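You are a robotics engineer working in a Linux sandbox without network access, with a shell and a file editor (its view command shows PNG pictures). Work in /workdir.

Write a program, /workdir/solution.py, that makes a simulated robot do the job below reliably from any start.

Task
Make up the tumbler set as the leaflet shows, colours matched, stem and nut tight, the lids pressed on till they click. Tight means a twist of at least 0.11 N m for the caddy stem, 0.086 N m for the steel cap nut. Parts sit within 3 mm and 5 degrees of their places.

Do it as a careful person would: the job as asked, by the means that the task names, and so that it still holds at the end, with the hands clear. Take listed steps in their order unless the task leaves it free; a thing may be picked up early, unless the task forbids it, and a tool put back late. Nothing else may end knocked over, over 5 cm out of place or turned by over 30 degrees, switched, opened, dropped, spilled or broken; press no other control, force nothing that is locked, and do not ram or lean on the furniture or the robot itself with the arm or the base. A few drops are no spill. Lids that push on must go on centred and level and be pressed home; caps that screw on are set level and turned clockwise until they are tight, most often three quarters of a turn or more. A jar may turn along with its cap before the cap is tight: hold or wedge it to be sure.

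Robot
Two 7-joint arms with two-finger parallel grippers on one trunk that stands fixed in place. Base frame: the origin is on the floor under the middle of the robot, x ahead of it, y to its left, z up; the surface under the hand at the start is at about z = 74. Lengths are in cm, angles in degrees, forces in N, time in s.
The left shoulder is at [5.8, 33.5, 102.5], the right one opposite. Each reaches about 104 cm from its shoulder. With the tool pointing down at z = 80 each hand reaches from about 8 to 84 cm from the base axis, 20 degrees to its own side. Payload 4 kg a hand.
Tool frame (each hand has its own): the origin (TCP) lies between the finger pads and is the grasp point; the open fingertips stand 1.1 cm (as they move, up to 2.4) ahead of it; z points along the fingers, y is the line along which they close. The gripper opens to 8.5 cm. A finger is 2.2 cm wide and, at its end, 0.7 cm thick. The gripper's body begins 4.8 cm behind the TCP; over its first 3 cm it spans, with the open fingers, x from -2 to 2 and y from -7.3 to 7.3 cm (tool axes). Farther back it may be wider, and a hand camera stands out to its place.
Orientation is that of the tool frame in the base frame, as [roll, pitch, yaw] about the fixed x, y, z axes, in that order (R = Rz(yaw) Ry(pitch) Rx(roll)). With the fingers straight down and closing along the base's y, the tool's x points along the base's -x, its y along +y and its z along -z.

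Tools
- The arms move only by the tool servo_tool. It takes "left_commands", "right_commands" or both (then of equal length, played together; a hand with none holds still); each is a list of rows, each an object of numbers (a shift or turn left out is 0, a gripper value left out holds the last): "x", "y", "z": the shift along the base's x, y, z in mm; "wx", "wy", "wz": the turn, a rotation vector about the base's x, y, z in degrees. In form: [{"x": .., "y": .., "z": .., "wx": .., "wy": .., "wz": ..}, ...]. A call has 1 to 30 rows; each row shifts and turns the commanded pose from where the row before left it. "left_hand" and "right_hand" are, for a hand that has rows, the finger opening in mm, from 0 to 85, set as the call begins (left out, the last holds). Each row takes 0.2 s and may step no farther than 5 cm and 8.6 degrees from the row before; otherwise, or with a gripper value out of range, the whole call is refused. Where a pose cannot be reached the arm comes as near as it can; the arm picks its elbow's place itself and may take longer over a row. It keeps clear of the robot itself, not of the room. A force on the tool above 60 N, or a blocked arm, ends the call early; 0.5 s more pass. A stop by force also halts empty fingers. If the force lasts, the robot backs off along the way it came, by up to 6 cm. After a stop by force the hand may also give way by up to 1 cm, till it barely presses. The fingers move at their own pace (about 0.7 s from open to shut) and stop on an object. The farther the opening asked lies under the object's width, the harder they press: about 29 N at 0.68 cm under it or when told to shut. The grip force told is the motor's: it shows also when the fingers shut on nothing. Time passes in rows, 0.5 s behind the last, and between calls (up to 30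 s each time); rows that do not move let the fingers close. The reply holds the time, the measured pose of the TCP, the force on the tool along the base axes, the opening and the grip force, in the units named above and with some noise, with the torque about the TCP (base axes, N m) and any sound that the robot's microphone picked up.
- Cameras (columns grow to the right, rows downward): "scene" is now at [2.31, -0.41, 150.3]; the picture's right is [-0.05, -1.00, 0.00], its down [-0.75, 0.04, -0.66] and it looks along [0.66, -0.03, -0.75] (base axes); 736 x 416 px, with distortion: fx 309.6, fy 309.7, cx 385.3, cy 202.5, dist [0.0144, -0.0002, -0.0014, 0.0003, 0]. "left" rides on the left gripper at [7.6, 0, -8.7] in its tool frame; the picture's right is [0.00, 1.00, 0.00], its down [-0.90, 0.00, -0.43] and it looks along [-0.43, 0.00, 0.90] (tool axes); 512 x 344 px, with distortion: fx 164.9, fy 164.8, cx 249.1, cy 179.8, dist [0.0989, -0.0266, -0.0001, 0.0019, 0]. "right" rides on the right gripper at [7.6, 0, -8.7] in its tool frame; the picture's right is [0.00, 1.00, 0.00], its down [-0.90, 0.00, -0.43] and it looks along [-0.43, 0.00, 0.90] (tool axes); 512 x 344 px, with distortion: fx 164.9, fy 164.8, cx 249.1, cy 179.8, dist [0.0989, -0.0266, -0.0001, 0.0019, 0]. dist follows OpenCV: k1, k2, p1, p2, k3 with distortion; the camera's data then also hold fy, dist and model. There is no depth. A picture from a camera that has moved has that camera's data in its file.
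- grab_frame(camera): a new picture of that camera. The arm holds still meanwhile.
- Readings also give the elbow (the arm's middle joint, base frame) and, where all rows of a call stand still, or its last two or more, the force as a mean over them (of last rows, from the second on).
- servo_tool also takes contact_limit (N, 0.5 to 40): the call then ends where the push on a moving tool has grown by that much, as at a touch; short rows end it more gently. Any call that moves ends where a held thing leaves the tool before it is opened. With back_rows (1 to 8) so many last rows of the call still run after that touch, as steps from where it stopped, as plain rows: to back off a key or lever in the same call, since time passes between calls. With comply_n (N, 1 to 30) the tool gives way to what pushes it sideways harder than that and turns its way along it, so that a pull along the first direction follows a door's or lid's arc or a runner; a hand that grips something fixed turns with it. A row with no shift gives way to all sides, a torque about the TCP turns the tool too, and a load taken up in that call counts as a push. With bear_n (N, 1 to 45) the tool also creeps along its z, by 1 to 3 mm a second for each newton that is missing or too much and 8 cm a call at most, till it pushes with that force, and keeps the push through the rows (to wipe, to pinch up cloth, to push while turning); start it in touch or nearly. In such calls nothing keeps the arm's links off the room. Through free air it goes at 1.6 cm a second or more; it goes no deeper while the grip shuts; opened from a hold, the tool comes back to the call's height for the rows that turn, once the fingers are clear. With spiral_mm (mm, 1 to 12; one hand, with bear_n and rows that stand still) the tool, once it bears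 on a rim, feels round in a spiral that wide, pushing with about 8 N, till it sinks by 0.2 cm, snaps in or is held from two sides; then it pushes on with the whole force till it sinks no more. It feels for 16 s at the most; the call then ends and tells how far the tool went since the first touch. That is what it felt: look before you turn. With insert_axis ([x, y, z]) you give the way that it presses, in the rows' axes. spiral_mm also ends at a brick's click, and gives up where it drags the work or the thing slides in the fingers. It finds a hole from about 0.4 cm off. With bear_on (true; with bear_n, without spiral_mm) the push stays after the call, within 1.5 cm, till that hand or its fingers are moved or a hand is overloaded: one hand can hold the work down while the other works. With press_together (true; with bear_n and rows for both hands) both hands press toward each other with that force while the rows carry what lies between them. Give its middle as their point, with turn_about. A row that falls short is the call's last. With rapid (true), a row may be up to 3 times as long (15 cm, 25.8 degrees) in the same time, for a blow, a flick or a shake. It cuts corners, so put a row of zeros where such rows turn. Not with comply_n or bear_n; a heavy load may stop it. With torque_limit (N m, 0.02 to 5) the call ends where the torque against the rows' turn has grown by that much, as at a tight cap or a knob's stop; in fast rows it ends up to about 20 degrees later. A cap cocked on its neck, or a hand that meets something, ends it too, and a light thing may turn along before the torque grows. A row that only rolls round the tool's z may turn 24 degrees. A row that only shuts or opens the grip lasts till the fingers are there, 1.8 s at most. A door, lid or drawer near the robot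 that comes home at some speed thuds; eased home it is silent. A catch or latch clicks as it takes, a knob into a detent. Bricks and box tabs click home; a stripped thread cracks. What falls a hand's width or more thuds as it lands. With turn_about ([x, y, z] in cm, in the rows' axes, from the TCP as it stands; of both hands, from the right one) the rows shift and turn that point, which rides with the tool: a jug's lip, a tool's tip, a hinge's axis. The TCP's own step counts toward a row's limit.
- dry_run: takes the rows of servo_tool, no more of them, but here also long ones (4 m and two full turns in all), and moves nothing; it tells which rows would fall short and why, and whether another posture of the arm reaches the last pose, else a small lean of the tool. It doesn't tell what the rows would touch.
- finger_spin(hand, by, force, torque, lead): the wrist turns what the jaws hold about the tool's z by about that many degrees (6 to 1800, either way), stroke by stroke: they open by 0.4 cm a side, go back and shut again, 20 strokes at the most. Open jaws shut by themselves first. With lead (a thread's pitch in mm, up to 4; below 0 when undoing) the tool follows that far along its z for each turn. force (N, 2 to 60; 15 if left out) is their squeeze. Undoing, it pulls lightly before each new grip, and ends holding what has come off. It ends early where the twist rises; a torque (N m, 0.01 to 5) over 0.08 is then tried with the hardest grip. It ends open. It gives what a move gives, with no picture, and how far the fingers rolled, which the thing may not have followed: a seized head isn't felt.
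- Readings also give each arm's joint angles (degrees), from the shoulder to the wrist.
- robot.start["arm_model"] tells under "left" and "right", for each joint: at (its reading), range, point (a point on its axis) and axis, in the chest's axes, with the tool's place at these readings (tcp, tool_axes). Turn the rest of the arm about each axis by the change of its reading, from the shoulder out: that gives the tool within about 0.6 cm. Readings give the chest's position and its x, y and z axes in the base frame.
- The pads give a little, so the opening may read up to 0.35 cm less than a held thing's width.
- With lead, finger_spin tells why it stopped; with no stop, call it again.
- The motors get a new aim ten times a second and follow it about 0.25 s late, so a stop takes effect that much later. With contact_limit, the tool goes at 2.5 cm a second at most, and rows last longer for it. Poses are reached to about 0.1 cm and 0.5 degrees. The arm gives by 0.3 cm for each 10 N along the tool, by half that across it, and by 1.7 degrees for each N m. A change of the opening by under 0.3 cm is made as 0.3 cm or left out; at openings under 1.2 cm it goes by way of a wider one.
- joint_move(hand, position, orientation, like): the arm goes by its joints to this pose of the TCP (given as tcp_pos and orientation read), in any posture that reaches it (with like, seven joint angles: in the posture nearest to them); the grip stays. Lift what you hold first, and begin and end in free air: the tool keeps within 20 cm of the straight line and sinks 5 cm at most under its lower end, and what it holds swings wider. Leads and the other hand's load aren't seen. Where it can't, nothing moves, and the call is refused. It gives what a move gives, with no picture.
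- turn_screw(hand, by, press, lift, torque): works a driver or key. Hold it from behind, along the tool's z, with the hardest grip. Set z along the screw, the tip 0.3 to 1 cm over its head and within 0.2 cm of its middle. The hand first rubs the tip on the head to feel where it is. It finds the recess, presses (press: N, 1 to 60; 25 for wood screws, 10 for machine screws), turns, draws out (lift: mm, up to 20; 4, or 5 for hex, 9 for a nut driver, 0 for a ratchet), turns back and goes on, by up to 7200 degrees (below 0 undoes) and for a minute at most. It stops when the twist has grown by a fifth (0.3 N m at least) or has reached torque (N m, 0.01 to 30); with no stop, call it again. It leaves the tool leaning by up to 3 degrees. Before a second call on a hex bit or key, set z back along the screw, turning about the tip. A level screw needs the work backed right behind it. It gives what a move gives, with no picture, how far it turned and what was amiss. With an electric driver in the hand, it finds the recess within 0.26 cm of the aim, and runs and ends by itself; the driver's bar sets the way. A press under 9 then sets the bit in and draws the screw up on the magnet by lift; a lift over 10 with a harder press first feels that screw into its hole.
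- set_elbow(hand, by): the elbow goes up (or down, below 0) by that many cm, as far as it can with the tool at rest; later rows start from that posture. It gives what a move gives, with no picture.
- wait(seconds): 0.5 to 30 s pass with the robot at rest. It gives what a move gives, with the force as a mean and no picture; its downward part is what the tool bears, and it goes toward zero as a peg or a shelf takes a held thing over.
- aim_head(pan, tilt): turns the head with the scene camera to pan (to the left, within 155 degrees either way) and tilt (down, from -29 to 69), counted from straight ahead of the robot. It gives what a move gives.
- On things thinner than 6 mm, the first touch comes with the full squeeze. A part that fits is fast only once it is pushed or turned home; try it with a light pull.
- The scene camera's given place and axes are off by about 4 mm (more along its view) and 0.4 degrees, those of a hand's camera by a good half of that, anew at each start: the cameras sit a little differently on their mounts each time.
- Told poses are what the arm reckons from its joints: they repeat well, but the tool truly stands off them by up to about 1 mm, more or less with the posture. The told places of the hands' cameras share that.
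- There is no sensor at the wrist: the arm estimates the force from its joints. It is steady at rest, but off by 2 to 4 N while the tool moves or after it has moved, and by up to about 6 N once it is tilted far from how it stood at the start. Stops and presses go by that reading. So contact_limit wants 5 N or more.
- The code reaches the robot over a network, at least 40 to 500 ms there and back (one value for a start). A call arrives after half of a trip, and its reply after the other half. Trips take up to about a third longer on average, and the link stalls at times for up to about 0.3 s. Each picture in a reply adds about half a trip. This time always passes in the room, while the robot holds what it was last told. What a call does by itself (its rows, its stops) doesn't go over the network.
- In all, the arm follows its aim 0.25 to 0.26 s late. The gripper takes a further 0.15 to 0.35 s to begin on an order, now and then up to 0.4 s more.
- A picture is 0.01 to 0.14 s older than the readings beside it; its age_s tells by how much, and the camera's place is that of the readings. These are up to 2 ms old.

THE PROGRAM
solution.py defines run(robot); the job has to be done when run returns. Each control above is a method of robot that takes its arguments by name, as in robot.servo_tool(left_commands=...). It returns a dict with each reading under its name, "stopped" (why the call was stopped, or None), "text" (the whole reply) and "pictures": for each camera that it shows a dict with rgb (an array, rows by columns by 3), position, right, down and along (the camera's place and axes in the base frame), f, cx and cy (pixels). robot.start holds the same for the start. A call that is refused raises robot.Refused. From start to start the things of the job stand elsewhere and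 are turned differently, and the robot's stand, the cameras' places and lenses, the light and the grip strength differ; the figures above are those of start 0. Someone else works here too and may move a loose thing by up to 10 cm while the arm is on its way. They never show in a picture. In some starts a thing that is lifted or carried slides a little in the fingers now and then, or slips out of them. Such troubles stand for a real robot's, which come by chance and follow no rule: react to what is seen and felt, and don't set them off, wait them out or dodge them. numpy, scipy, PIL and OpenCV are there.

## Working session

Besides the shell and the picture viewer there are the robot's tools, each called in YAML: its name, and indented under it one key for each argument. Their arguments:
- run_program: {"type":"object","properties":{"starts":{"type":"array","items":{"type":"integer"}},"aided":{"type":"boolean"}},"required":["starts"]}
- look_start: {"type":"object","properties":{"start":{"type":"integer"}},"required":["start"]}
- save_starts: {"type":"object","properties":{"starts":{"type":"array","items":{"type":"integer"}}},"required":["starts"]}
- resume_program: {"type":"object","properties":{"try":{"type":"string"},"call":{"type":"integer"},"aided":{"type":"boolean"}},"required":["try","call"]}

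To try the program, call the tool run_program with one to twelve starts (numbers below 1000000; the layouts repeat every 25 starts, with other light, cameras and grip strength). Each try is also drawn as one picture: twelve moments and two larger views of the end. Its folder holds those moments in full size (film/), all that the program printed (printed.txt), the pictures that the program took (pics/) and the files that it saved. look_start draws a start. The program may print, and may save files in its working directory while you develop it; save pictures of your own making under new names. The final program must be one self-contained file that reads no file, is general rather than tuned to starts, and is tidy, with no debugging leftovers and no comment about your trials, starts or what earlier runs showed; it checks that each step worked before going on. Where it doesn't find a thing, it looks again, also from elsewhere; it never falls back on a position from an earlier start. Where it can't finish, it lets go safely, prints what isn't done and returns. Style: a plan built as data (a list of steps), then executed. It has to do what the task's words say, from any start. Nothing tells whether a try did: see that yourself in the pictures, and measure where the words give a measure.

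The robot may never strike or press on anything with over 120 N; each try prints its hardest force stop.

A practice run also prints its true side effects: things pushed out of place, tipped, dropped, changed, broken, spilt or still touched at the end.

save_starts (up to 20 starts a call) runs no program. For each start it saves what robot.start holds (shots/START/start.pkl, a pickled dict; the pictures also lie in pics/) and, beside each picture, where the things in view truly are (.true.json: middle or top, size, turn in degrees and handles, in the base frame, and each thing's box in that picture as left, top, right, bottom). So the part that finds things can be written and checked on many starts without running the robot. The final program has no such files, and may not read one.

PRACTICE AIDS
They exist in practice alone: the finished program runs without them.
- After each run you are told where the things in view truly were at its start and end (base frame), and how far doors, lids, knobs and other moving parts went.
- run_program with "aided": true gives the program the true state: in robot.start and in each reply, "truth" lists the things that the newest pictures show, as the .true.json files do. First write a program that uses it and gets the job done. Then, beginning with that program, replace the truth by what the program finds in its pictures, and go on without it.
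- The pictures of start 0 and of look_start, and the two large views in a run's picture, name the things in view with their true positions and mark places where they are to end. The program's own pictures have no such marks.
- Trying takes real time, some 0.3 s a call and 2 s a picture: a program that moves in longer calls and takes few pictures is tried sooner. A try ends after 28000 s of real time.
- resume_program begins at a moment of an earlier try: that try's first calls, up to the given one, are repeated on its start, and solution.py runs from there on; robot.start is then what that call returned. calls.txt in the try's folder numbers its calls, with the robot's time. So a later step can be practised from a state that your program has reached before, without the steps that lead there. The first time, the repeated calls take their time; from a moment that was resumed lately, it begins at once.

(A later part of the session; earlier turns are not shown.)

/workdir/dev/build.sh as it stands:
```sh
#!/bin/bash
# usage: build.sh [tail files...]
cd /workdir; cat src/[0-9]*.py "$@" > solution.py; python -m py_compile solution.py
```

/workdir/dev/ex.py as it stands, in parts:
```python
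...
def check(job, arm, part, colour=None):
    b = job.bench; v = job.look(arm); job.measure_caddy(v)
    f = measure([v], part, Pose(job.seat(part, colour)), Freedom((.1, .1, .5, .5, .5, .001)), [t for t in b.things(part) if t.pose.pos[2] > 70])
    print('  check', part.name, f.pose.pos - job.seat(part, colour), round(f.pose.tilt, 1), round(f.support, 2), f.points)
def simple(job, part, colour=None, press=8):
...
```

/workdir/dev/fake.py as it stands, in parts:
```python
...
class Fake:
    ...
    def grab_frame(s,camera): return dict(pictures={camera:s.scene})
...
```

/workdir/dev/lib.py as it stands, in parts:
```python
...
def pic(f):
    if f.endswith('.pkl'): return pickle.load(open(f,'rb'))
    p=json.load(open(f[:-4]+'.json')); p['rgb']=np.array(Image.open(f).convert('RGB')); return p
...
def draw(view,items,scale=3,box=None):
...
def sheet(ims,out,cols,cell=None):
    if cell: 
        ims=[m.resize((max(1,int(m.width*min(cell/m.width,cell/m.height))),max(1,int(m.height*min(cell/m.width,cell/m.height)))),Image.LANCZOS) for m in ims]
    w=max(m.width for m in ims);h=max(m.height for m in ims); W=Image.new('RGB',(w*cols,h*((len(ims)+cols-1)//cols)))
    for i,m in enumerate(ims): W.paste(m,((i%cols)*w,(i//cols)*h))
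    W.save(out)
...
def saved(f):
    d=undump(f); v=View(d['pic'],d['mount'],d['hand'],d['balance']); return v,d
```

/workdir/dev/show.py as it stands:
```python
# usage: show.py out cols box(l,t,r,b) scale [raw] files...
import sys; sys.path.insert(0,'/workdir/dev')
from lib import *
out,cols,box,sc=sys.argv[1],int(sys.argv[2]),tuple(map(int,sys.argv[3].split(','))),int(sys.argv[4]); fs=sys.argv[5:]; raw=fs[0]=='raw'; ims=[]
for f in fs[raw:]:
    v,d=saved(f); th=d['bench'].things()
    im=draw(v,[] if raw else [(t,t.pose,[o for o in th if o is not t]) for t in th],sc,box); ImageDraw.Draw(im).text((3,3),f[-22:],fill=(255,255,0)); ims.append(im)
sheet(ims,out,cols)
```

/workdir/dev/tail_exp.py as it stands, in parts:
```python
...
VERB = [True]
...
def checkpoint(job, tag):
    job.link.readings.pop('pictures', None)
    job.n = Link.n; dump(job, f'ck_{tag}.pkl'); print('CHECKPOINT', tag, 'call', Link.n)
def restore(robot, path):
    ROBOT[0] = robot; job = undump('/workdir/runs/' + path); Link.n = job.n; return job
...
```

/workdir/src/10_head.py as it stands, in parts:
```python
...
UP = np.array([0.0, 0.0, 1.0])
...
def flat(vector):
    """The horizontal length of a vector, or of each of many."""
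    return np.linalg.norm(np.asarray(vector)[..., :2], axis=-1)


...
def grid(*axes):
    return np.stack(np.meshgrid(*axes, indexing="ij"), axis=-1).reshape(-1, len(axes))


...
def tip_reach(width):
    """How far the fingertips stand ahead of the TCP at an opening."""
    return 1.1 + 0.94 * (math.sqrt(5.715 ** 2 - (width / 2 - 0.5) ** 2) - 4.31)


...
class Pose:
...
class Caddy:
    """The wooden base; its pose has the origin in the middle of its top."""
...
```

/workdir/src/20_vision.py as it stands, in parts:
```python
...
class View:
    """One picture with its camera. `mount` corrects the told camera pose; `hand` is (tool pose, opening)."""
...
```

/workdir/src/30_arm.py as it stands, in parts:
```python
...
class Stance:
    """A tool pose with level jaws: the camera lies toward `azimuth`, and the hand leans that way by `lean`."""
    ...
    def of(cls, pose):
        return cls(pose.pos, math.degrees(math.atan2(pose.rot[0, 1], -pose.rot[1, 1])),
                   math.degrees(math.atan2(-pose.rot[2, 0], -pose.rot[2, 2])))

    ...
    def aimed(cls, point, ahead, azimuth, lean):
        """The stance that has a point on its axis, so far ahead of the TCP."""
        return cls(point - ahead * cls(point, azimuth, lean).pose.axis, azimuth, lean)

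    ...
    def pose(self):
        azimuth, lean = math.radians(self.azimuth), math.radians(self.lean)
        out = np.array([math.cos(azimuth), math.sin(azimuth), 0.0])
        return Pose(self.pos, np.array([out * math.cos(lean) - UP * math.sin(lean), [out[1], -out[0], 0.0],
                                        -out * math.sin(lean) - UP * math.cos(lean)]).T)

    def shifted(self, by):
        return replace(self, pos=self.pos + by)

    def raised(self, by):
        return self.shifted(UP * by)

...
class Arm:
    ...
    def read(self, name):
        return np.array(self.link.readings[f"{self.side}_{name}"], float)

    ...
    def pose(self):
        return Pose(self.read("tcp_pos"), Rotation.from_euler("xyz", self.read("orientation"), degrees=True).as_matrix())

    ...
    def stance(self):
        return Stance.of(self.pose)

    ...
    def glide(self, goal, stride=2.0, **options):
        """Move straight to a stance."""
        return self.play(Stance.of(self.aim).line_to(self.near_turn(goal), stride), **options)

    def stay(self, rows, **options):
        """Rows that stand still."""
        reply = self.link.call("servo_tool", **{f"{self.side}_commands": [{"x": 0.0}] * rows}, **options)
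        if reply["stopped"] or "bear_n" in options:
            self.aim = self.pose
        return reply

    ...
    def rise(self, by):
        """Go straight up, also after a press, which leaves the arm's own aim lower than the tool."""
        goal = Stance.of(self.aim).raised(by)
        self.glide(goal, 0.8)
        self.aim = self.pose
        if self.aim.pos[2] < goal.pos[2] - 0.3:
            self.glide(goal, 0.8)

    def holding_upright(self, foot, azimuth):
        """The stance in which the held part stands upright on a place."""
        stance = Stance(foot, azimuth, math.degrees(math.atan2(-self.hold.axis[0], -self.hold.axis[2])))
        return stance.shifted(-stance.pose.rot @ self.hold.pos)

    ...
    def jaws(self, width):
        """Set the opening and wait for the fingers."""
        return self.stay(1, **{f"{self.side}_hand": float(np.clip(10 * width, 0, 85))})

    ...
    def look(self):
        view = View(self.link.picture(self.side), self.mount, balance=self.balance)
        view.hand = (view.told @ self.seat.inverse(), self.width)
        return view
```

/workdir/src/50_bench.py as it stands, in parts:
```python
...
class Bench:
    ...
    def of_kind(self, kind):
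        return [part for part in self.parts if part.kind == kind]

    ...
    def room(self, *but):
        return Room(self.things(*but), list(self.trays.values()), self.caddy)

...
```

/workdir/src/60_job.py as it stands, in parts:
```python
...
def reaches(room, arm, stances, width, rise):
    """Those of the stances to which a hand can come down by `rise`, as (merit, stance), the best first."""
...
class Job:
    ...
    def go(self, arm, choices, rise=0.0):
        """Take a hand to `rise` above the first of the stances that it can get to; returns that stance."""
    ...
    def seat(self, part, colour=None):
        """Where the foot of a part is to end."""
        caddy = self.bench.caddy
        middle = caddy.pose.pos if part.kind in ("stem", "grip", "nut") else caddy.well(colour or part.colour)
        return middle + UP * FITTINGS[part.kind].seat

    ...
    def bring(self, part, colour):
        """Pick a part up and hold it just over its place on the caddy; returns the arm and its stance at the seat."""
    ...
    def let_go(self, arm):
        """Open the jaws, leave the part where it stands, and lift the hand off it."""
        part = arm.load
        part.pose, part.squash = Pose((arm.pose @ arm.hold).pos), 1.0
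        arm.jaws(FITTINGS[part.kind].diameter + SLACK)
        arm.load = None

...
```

View /workdir/dev/m.png

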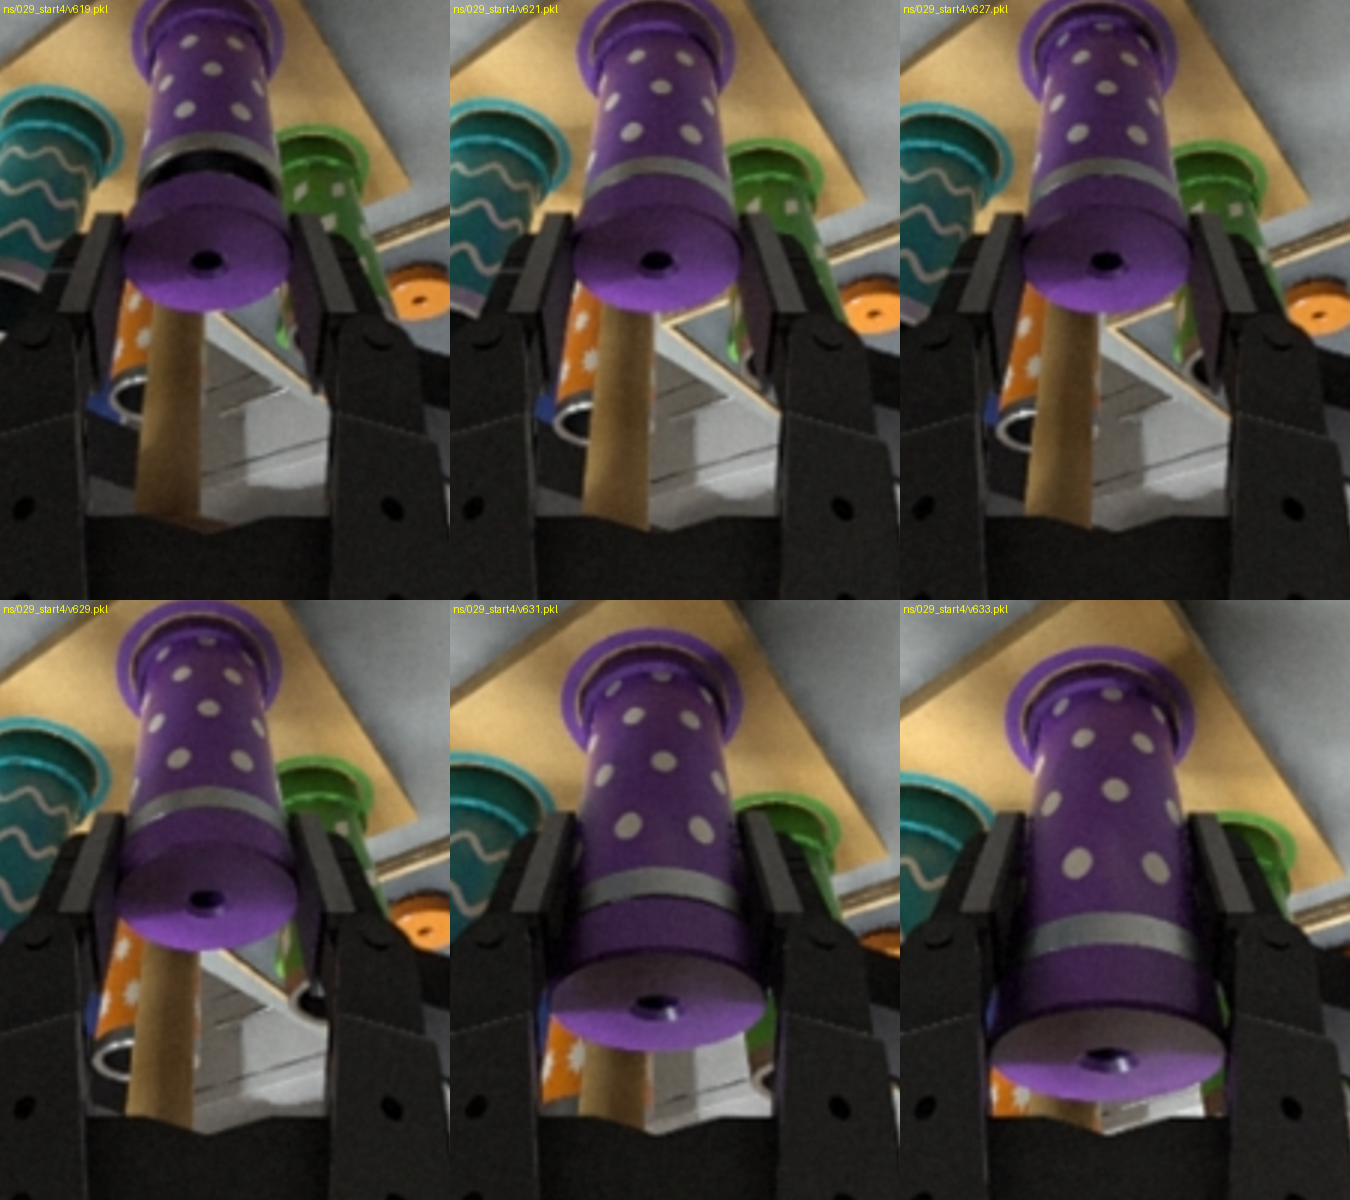

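```bash
cd /workdir && cat >> dev/ex.py <<'E'
def press_lid(job, arm, part):
    top = job.seat(part) + UP * 1.8; room = job.bench.room(part, job.bench.part('tumbler', part.colour))
    az = arm.stance.azimuth
    def st(az, lean):
        s = Stance.aimed(top, tip_reach(1.3), az, lean); return s.shifted(-1.1 * np.sign(lean) * s.pose.rot[:, 0])
    ch = [s for lean in (0, 8, 15) for _, s in reaches(room, arm, [st(az + d, lean) for d in (0, -10, 10, -20, 20)], 1.3, 2.0)]
    arm.jaws(1.3)
    s = job.go(arm, ch, 1.0); print('press', s); VERB[0] = 1
    arm.glide(s.raised(-0.5), 0.15, contact_limit=5); print('  left', arm.pose.pos - s.pos)
    for n in (20, 26, 32, 38, 45):
        r = arm.stay(4, bear_n=n, insert_axis=[0, 0, -1]); print('  left', arm.pose.pos - s.pos)
        if 'snap' in r['text']: print(r.keys()); break
    VERB[0] = 0
    arm.rise(3.0); arm.jaws(8.5); check(job, arm, part)
E
cat > dev/e20.py <<'E'
def run(robot):
    job = restore(robot, '029_start4/ck_over_lid.pkl'); b = job.bench
    part = b.part('lid', 'purple'); arm = job.arms[0]; seated = arm.holding_upright(job.seat(part), arm.stance.azimuth)
    arm.glide(seated.raised(-0.3), 0.1, contact_limit=5); print('  left', arm.pose.pos - seated.pos)
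    job.let_go(arm); arm.rise(3.0); part.fitted = True; part.pose = Pose(job.seat(part)); check(job, arm, part)
    press_lid(job, arm, part); checkpoint(job, 'pressed_purple')
    for c in b.caddy.colours[1:]:
        part = b.part('lid', c); simple(job, part)
        press_lid(job, next(a for a in job.arms if flat(a.pose.pos - part.pose.pos) < 5), part); checkpoint(job, 'pressed_' + c)
E
bash dev/build.sh dev/tail_exp.py dev/ex.py dev/e20.py
```

```text
(no output)
```

resume_program:
  try: "029_start4"
  call: 618

```text
start 4: the program ran to its end; ended at 1376 s after 120 calls; force stops 0; side effects: tb cup green on the floor; picture: runs/030_start4/film.png
truly, at the start (base frame, cm): tumbler caddy middle [67.6, 0.0, 75.6], turned -90.0 degrees; teal silicone boot middle [66.7, 38.4, 75.9], turned 71.0 degrees; teal tumbler middle [68.4, 25.5, 79.3], turned -90.0 degrees; steel straw middle [74.1, -17.6, 81.7], turned -94.0 degrees; orange silicone boot middle [53.4, 33.5, 75.9], turned -90.0 degrees; orange tumbler middle [76.1, 25.5, 79.3], turned -90.0 degrees; steel straw middle [73.7, -22.8, 81.7], turned -94.0 degrees; green silicone boot middle [60.9, 22.5, 75.9], turned -90.0 degrees; green tumbler middle [55.1, 40.6, 79.3], turned 6.0 degrees; steel straw middle [73.4, -28.0, 81.7], turned -94.0 degrees; purple silicone boot middle [53.5, 24.8, 75.9], turned 165.0 degrees; purple tumbler middle [74.9, 34.6, 79.3], turned 20.0 degrees; steel straw middle [73.0, -33.1, 81.7], turned -94.0 degrees; round caddy grip middle [57.5, -38.8, 75.5], turned 134.0 degrees; teal tumbler lid middle [65.7, -30.0, 75.4], turned 153.0 degrees; orange tumbler lid middle [61.0, -18.1, 75.4], turned -94.0 degrees
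truly, at the end (base frame, cm): tumbler caddy middle [57.5, 0.6, 75.6], turned -95.0 degrees; teal silicone boot middle [53.5, 5.4, 76.5], turned -9.0 degrees; teal tumbler middle [53.5, 5.5, 80.3], turned -120.0 degrees; steel straw middle [74.1, -17.6, 81.7], turned -94.0 degrees; orange silicone boot middle [52.7, -3.4, 76.5], turned -92.0 degrees; orange tumbler middle [52.7, -3.3, 80.3], turned -71.0 degrees; steel straw middle [73.7, -22.8, 81.7], turned -94.0 degrees; green silicone boot middle [61.5, -4.1, 76.5], turned 8.0 degrees; green tumbler middle [-28.8, 20.9, 2.1], turned -156.0 degrees; steel straw middle [73.4, -28.0, 81.7], turned -94.0 degrees; purple silicone boot middle [62.3, 4.6, 76.5], turned 63.0 degrees; purple tumbler middle [62.4, 4.6, 80.3], turned -110.0 degrees; steel straw middle [73.0, -33.1, 81.7], turned -94.0 degrees; round caddy grip middle [57.5, 0.7, 92.0], turned -136.0 degrees; teal tumbler lid middle [53.5, 5.5, 85.3], turned 144.0 degrees; orange tumbler lid middle [52.7, -3.3, 85.3], turned -15.0 degrees
 [1.1, -0.2, 1.0] T [0.07, 0.39, 0.09] w 1.28 0.3 stopped in row 10 (right hand): the force on the tool changed by as much as was asked
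  left [ 0.02 -0.03  0.01]
703 1320.8 servo r {'bear_n': 20, 'insert_axis': [0, 0, -1]} [52.86, -3.27, 88.46] F [-1.5, -2.2, 18.8] T [-0.07, 0.3, -0.11] w 1.28 1.4 heard: snap
  left [ 0.1   0.05 -0.16]
dict_keys(['stopped', 'text', 'clock', 'left_tcp_pos', 'left_orientation', 'left_force', 'left_mean force', 'left_wrist_torque', 'left_width', 'left_grasp_force', 'left_joint angles', 'left_elbow', 'right_tcp_pos', 'right_orientation', 'right_force', 'right_mean force', 'right_wrist_torque', 'right_width', 'right_grasp_force', 'right_joint angles', 'right_elbow', "right joints allow a turn about the tool's z of", 'chest position', 'chest axes', 'head pan, tilt', 'heard', 'pictures'])
  check orange lid [-0.02  0.05  0.04] 0.0 0.88 69
CHECKPOINT pressed_orange call 707
load teal lid 0.82 65 [ 0.04  0.02 -0.  ] 0.04
load teal lid 0.86 65 [ 0.04  0.01 -0.01] 0.52
teal lid right Stance(pos=array([53.23,  5.54, 87.33]), azimuth=160.0, lean=7.431454535257549) 4.23 28.5
CHECKPOINT over_teal_lid call 725
726 1359.7 servo r {'contact_limit': 6} [53.28, 5.51, 87.42] F [0.7, 0.2, 1.9] T [-0.13, 0.24, -0.04] w 4.23 28.5 stopped in row 9 (right hand): the force on the tool changed by as much as was asked
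  left [ 0.05 -0.03  0.09]
  check teal lid [-0.04 -0.    0.1 ] 0.1 0.84 69
CHECKPOINT teal_lid call 729
press Stance(pos=array([53.5 ,  5.49, 88.62]), azimuth=149.52575922220285, lean=0)
733 1369.7 servo r {'contact_limit': 5} [53.56, 5.53, 88.67] F [0.0, -0.6, 1.7] T [-0.07, 0.17, -0.03] w 1.33 0.1 stopped in row 9 (right hand): the force on the tool changed by as much as was asked
  left [0.06 0.04 0.05]
734 1371.2 servo r {'bear_n': 20, 'insert_axis': [0, 0, -1]} [53.58, 5.62, 88.43] F [-1.4, -2.9, 18.7] T [-0.03, 0.27, -0.16] w 1.39 0.8 heard: snap
  left [ 0.08  0.13 -0.19]
dict_keys(['stopped', 'text', 'clock', 'left_tcp_pos', 'left_orientation', 'left_force', 'left_mean force', 'left_wrist_torque', 'left_width', 'left_grasp_force', 'left_joint angles', 'left_elbow', 'right_tcp_pos', 'right_orientation', 'right_force', 'right_mean force', 'right_wrist_torque', 'right_width', 'right_grasp_force', 'right_joint angles', 'right_elbow', "right joints allow a turn about the tool's z of", 'chest position', 'chest axes', 'head pan, tilt', 'heard', 'pictures'])
  check teal lid [0.02 0.05 0.02] 0.1 0.8 69
CHECKPOINT pressed_teal call 738
```

```bash
cd /workdir && grep -v dict_keys runs/030_start4/printed.txt | cut -c1-170 | head -24
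cat > dev/e21.py <<'E'
def run(robot):
    s = robot.start
    for k in ('clock', 'stopped', 'left_tcp_pos', 'left_orientation', 'left_width', 'left_grasp_force', 'heard'): print(k, s.get(k))
    print(s['text'][-300:])
    robot.grab_frame(camera='left'); robot.grab_frame(camera='scene')
E
bash dev/build.sh dev/tail_exp.py dev/ex.py dev/e21.py
```

```text
619 1158.7 servo l {'contact_limit': 5} [62.68, 4.86, 87.58] F [-0.8, 0.5, 2.4] T [0.0, -0.14, 0.03] w 4.23 25.2 stopped in row 15 (left hand): the force on the tool chan
  left [ 0.06 -0.01  0.11]
620 1160.2 servo l {'left_hand': 62.0} [62.68, 4.93, 87.58] F [-1.2, -0.6, 1.3] T [0.11, -0.22, -0.02] w 6.23 0.1 
  check purple lid [-0.   -0.04  0.19] 0.2 0.82 96
623 1163.8 servo l {'left_hand': 13.0} [62.58, 4.92, 90.51] F [1.9, 0.9, 0.6] T [-0.08, 0.28, -0.05] w 1.28 0.1 
624 1165.1 set_e l {'by': 2.189389565529794} [62.6, 4.89, 90.54] F [0.9, 0.1, 1.0] T [0.1, 0.05, -0.02] w 1.28 0.1 
press Stance(pos=array([62.32,  4.54, 88.62]), azimuth=30.325375818565693, lean=0)
627 1170.8 servo l {'contact_limit': 5} [62.39, 4.55, 88.78] F [0.0, -1.4, 0.9] T [0.3, 0.03, 0.03] w 1.28 0.1 stopped in row 10 (left hand): the force on the tool change
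  left [0.07 0.01 0.16]
628 1172.3 servo l {'bear_n': 20, 'insert_axis': [0, 0, -1]} [62.48, 4.45, 88.6] F [-0.6, -0.4, 18.4] T [0.38, 0.25, -0.02] w 1.28 1.0 
  left [ 0.16 -0.09 -0.02]
629 1173.8 servo l {'bear_n': 26, 'insert_axis': [0, 0, -1]} [62.46, 4.43, 88.6] F [-2.5, 1.2, 28.1] T [0.49, 0.58, -0.08] w 1.33 1.3 heard: snap
  left [ 0.14 -0.11 -0.02]
  check purple lid [ 0.06 -0.05  0.05] 0.1 0.81 78
CHECKPOINT pressed_purple call 633
load green lid 0.9 67 [ 0.02  0.02 -0.  ] 0.03
load green lid 0.89 65 [0.01 0.02 0.04] 0.83
green lid right Stance(pos=array([61.8 , -4.22, 87.3 ]), azimuth=-30.000000000000053, lean=8.962471565469555) 4.21 28.7
CHECKPOINT over_green_lid call 657
658 1243.5 servo r {'contact_limit': 6} [61.81, -4.24, 86.67] F [-0.3, -1.0, 0.7] T [0.19, 0.05, -0.08] w 4.21 28.9 
  left [ 0.01 -0.02 -0.63]
  check green lid [0.   0.02 0.03] 0.0 0.32 69
CHECKPOINT green_lid call 661
press Stance(pos=array([61.5 , -4.08, 88.62]), azimuth=-29.868023635907285, lean=0)
```

resume_program:
  try: "028_start4"
  call: 538

```text
start 4: the program ran to its end; ended at 1006 s after 2 calls; force stops 0; side effects: tb cup green is still touched; picture: runs/031_start4/film.png
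truly, at the start (base frame, cm): tumbler caddy middle [67.6, 0.0, 75.6], turned -90.0 degrees; teal silicone boot middle [66.7, 38.4, 75.9], turned 71.0 degrees; teal tumbler middle [68.4, 25.5, 79.3], turned -90.0 degrees; steel straw middle [74.1, -17.6, 81.7], turned -94.0 degrees; orange silicone boot middle [53.4, 33.5, 75.9], turned -90.0 degrees; orange tumbler middle [76.1, 25.5, 79.3], turned -90.0 degrees; steel straw middle [73.7, -22.8, 81.7], turned -94.0 degrees; green silicone boot middle [60.9, 22.5, 75.9], turned -90.0 degrees; green tumbler middle [55.1, 40.6, 79.3], turned 6.0 degrees; steel straw middle [73.4, -28.0, 81.7], turned -94.0 degrees; purple silicone boot middle [53.5, 24.8, 75.9], turned 165.0 degrees; purple tumbler middle [74.9, 34.6, 79.3], turned 20.0 degrees; steel straw middle [73.0, -33.1, 81.7], turned -94.0 degrees; round caddy grip middle [57.5, -38.8, 75.5], turned 134.0 degrees; teal tumbler lid middle [65.7, -30.0, 75.4], turned 153.0 degrees; orange tumbler lid middle [61.0, -18.1, 75.4], turned -94.0 degrees
truly, at the end (base frame, cm): tumbler caddy middle [57.5, 0.6, 75.6], turned -95.0 degrees; teal silicone boot middle [53.5, 5.4, 76.5], turned -10.0 degrees; teal tumbler middle [68.4, 25.5, 79.3], turned -90.0 degrees; steel straw middle [74.1, -17.6, 81.7], turned -94.0 degrees; orange silicone boot middle [52.6, -3.4, 76.5], turned -92.0 degrees; orange tumbler middle [76.1, 25.5, 79.3], turned -90.0 degrees; steel straw middle [73.7, -22.8, 81.7], turned -94.0 degrees; green silicone boot middle [61.5, -4.2, 76.5], turned 7.0 degrees; green tumbler middle [47.8, 21.6, 96.9], turned 76.0 degrees; steel straw middle [73.4, -28.0, 81.7], turned -94.0 degrees; purple silicone boot middle [62.3, 4.6, 76.5], turned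 63.0 degrees; purple tumbler middle [62.3, 4.6, 80.3], turned -110.0 degrees; steel straw middle [73.0, -33.1, 81.7], turned -94.0 degrees; round caddy grip middle [57.5, 0.7, 92.0], turned -138.0 degrees; teal tumbler lid middle [65.7, -30.0, 75.4], turned 153.0 degrees; orange tumbler lid middle [61.0, -18.1, 75.4], turned -94.0 degrees
clock 1005.3
stopped None
left_tcp_pos [48.0, 21.99, 101.03]
left_orientation [179.9, -0.1, -100.1]
left_width 4.21
left_grasp_force 28.8
heard None
t_torque: [0.15, 0.11, -0.39]
right_width: 6.84
right_grasp_force: 0.0
right_joint angles: [-71.2, 26.2, -65.0, 89.8, 24.1, 79.3, 139.4]
right_elbow: [11.0, -50.4, 140.51]
chest position: [-0.01, 0.0, 102.47]
chest axes: [[1.0, 0.0, 0.0], [0.0, 1.0, 0.0], [0.0, 0.0, 1.0]]
head pan, tilt: [3.1, 49.0]
```

```bash
cd /workdir && cat > dev/e22.py <<'E'
def run(robot):
    job = restore(robot, '030_start4/ck_pressed_teal.pkl'); b = job.bench
    for part, c in zip(b.of_kind('straw'), ('purple', 'orange', 'teal')):
        arm, seated = job.bring(part, c); print(part.name, arm.side, seated, arm.width, arm.read('grasp_force'))
        checkpoint(job, 'over_straw_' + c); VERB[0] = 1
        job.look(arm)
        arm.glide(seated.raised(9.0), 0.1, contact_limit=5); print('  left', arm.pose.pos - seated.pos)
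        job.look(arm)
        if arm.pose.pos[2] > seated.pos[2] + 9.3:
            arm.stay(3, bear_n=8, spiral_mm=4, insert_axis=[0, 0, -1]); print('  left', arm.pose.pos - seated.pos)
            job.look(arm)
        arm.glide(Stance.of(arm.aim).raised(seated.pos[2] - 0.8 - arm.pose.pos[2]), 0.5, contact_limit=6); print('  left', arm.pose.pos - seated.pos)
        VERB[0] = 0
        job.let_go(arm); arm.rise(4.0); part.fitted = True; part.pose = Pose(job.seat(part, c)); check(job, arm, part, c)
        checkpoint(job, 'straw_' + c)
E
bash dev/build.sh dev/tail_exp.py dev/ex.py dev/e22.py
```

```text
(no output)
```

resume_program:
  try: "030_start4"
  call: 738

```text
start 4: the program crashed; ended at 1440 s after 39 calls; force stops 0; side effects: tb cup green on the floor; tb straw1 is still touched; picture: runs/032_start4/film.png
truly, at the start (base frame, cm): tumbler caddy middle [67.6, 0.0, 75.6], turned -90.0 degrees; teal silicone boot middle [66.7, 38.4, 75.9], turned 71.0 degrees; teal tumbler middle [68.4, 25.5, 79.3], turned -90.0 degrees; steel straw middle [74.1, -17.6, 81.7], turned -94.0 degrees; orange silicone boot middle [53.4, 33.5, 75.9], turned -90.0 degrees; orange tumbler middle [76.1, 25.5, 79.3], turned -90.0 degrees; steel straw middle [73.7, -22.8, 81.7], turned -94.0 degrees; green silicone boot middle [60.9, 22.5, 75.9], turned -90.0 degrees; green tumbler middle [55.1, 40.6, 79.3], turned 6.0 degrees; steel straw middle [73.4, -28.0, 81.7], turned -94.0 degrees; purple silicone boot middle [53.5, 24.8, 75.9], turned 165.0 degrees; purple tumbler middle [74.9, 34.6, 79.3], turned 20.0 degrees; steel straw middle [73.0, -33.1, 81.7], turned -94.0 degrees; round caddy grip middle [57.5, -38.8, 75.5], turned 134.0 degrees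; teal tumbler lid middle [65.7, -30.0, 75.4], turned 153.0 degrees; orange tumbler lid middle [61.0, -18.1, 75.4], turned -94.0 degrees
truly, at the end (base frame, cm): tumbler caddy middle [57.5, 0.6, 75.6], turned -95.0 degrees; teal silicone boot middle [53.5, 5.4, 76.5], turned -9.0 degrees; teal tumbler middle [53.5, 5.5, 80.3], turned -121.0 degrees; steel straw middle [52.7, -3.5, 94.2], turned -34.0 degrees; orange silicone boot middle [52.7, -3.4, 76.5], turned -92.0 degrees; orange tumbler middle [52.7, -3.3, 80.3], turned -71.0 degrees; steel straw middle [73.7, -22.8, 81.7], turned -94.0 degrees; green silicone boot middle [61.5, -4.1, 76.5], turned 8.0 degrees; steel straw middle [62.3, 4.6, 83.2], turned -4.0 degrees; purple silicone boot middle [62.3, 4.6, 76.5], turned 63.0 degrees; purple tumbler middle [62.3, 4.6, 80.3], turned -110.0 degrees; steel straw middle [73.0, -33.1, 81.7], turned -94.0 degrees; round caddy grip middle [57.5, 0.7, 92.0], turned -136.0 degrees; teal tumbler lid middle [53.5, 5.5, 85.3], turned 143.0 degrees; orange tumbler lid middle [52.7, -3.3, 85.3], turned -15.0 degrees; green tumbler lid middle [61.8, -4.0, 77.9], turned 9.0 degrees
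739 1377.6 servo r {'right_hand': 85.0} [53.65, 5.58, 91.38] F [1.4, 0.2, -1.5] T [-0.01, 0.28, -0.33] w 8.47 0.1 
743 1385.3 servo r {'right_hand': 30.0} [73.45, -27.72, 92.19] F [1.7, 0.6, -0.3] T [0.08, 0.28, -0.23] w 2.99 0.0 
744 1387.4 servo r {'contact_limit': 10} [73.47, -27.95, 88.63] F [0.6, -0.4, 0.5] T [0.06, 0.12, -0.13] w 2.99 0.0 
747 1391.7 servo r {'right_hand': 0.0} [73.36, -27.89, 88.15] F [1.2, -0.3, 0.5] T [0.06, 0.3, -0.07] w 1.13 28.8 
load straw 0.84 56 [-0.03  0.03  0.  ] 0.15
load straw 0.92 88 [0.04 0.05 0.  ] 0.13
straw right Stance(pos=array([62.21,  4.59, 89.25]), azimuth=-150.0, lean=10.016084878649885) 1.13 28.9
CHECKPOINT over_straw_purple call 754
756 1406.8 servo r {'contact_limit': 5} [62.29, 4.6, 98.3] F [0.2, -0.5, 0.7] T [0.22, 0.0, -0.06] w 1.13 29.0 
  left [0.08 0.01 9.05]
758 1411.8 servo r {'contact_limit': 6} [62.31, 4.62, 89.6] F [1.4, 0.3, 1.2] T [-0.18, 0.39, 0.03] w 1.13 29.1 stopped in row 20 (right hand): the force on the tool changed by as much as was asked
  left [0.1  0.03 0.35]
  check straw [ 0.05 -0.    0.21] 0.2 0.74 50
CHECKPOINT straw_purple call 761
load straw 0.95 56 [ 0.06  0.05 -0.  ] 0.05
load straw 0.92 88 [-0.02  0.04 -0.  ] 0.36
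caddy [57.82  0.91 76.2 ] -1.1 0.63 90
caddy [58.56  1.08 76.2 ] -5.9 0.32 56
Traceback (most recent call last):
  File "solution.py", line 1555, in run
    arm, seated = job.bring(part, c); print(part.name, arm.side, seated, arm.width, arm.read('grasp_force'))
                  ~~~~~~~~~^^^^^^^^^
  File "solution.py", line 1385, in bring
    raise Trouble("the caddy is not where it was")
<run_path>.Trouble: the caddy is not where it was
```

```bash
cd /workdir; ls runs/032_start4/v*.pkl | tr '\n' ' '; python dev/show.py dev/m.png 3 150,40,370,300 2 runs/032_start4/v{742,748,753,755,757,777}.pkl
```

```text
runs/032_start4/v742.pkl runs/032_start4/v748.pkl runs/032_start4/v753.pkl runs/032_start4/v755.pkl runs/032_start4/v757.pkl runs/032_start4/v761.pkl runs/032_start4/v765.pkl runs/032_start4/v771.pkl runs/032_start4/v777.pkl 
```

View /workdir/dev/m.png

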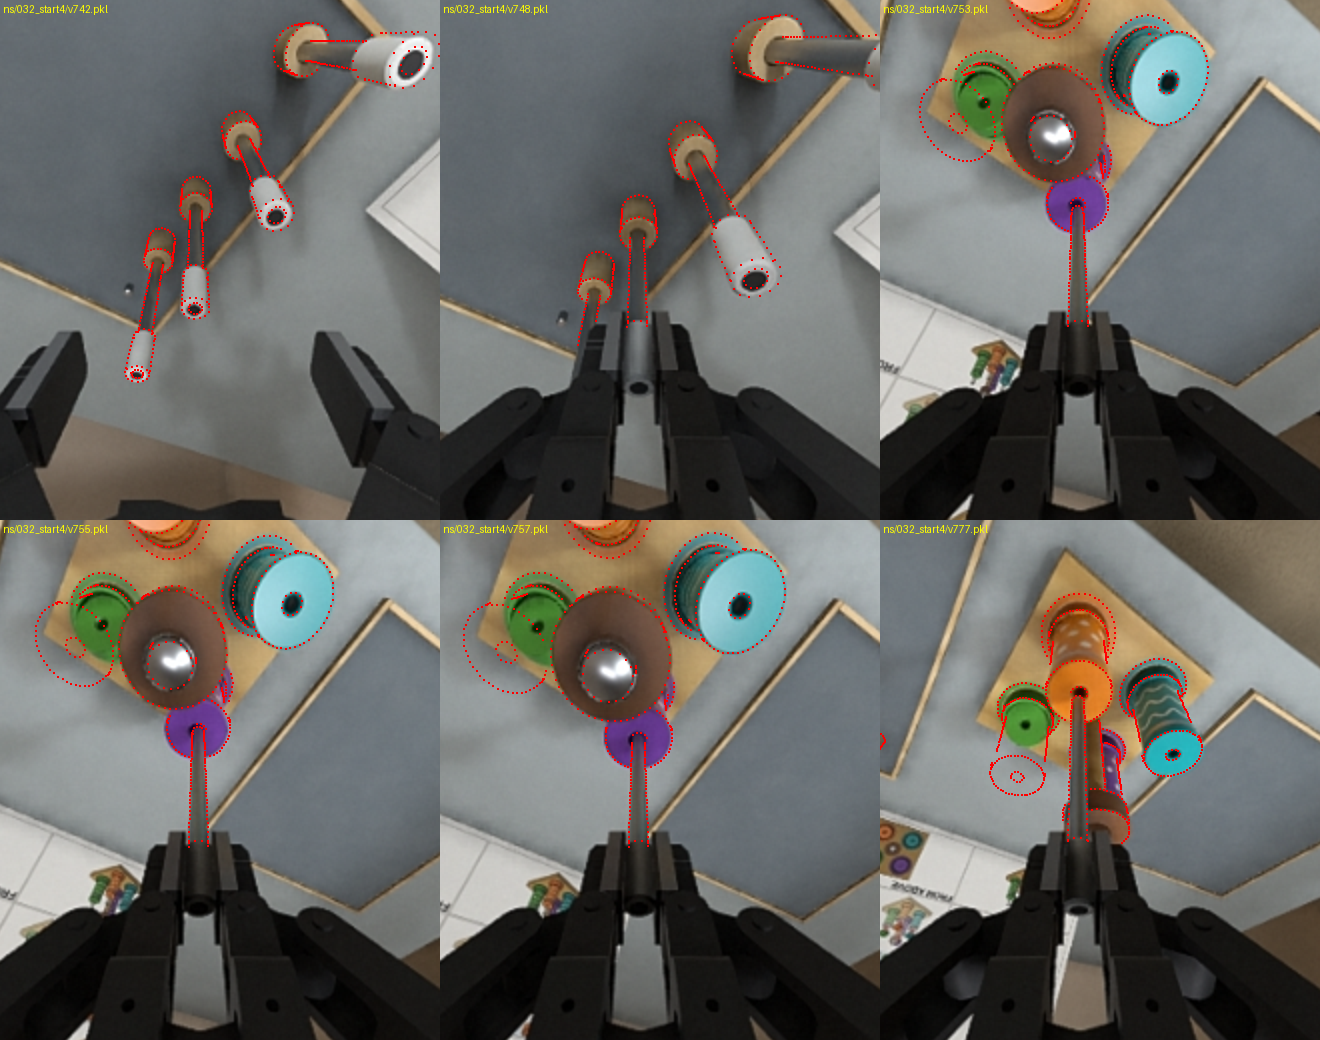

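```bash
cd /workdir
cat > /tmp/d2.py <<'E'
import sys; sys.path.insert(0,'/workdir/dev')
from lib import *
ims=[]
for n in (1,2,3,4,5,6,7,8):
    v=View(pic(f'runs/005_start{n}/x_scene.pkl'))
    xs,ys=np.arange(105,38,-.25),np.arange(62,-70,-.25)
    im=Image.fromarray(v.read(v.image,grid(xs,ys,[74.3])).reshape(len(xs),len(ys),3).astype(np.uint8)); d=ImageDraw.Draw(im)
    for x in (45,84): d.line([(0,(105-x)*4),(600,(105-x)*4)],fill=(255,0,0))
    for y in (-40,-20,0,20,40): d.line([((62-y)*4,0),((62-y)*4,25)],fill=(0,255,255))
    ims.append(im)
v,d=saved('runs/032_start4/v742.pkl'); ims.append(draw(v,[],8,(195,170,235,200)))
sheet(ims,'dev/m.png',3)
E
python /tmp/d2.py
```

```text
(no output)
```

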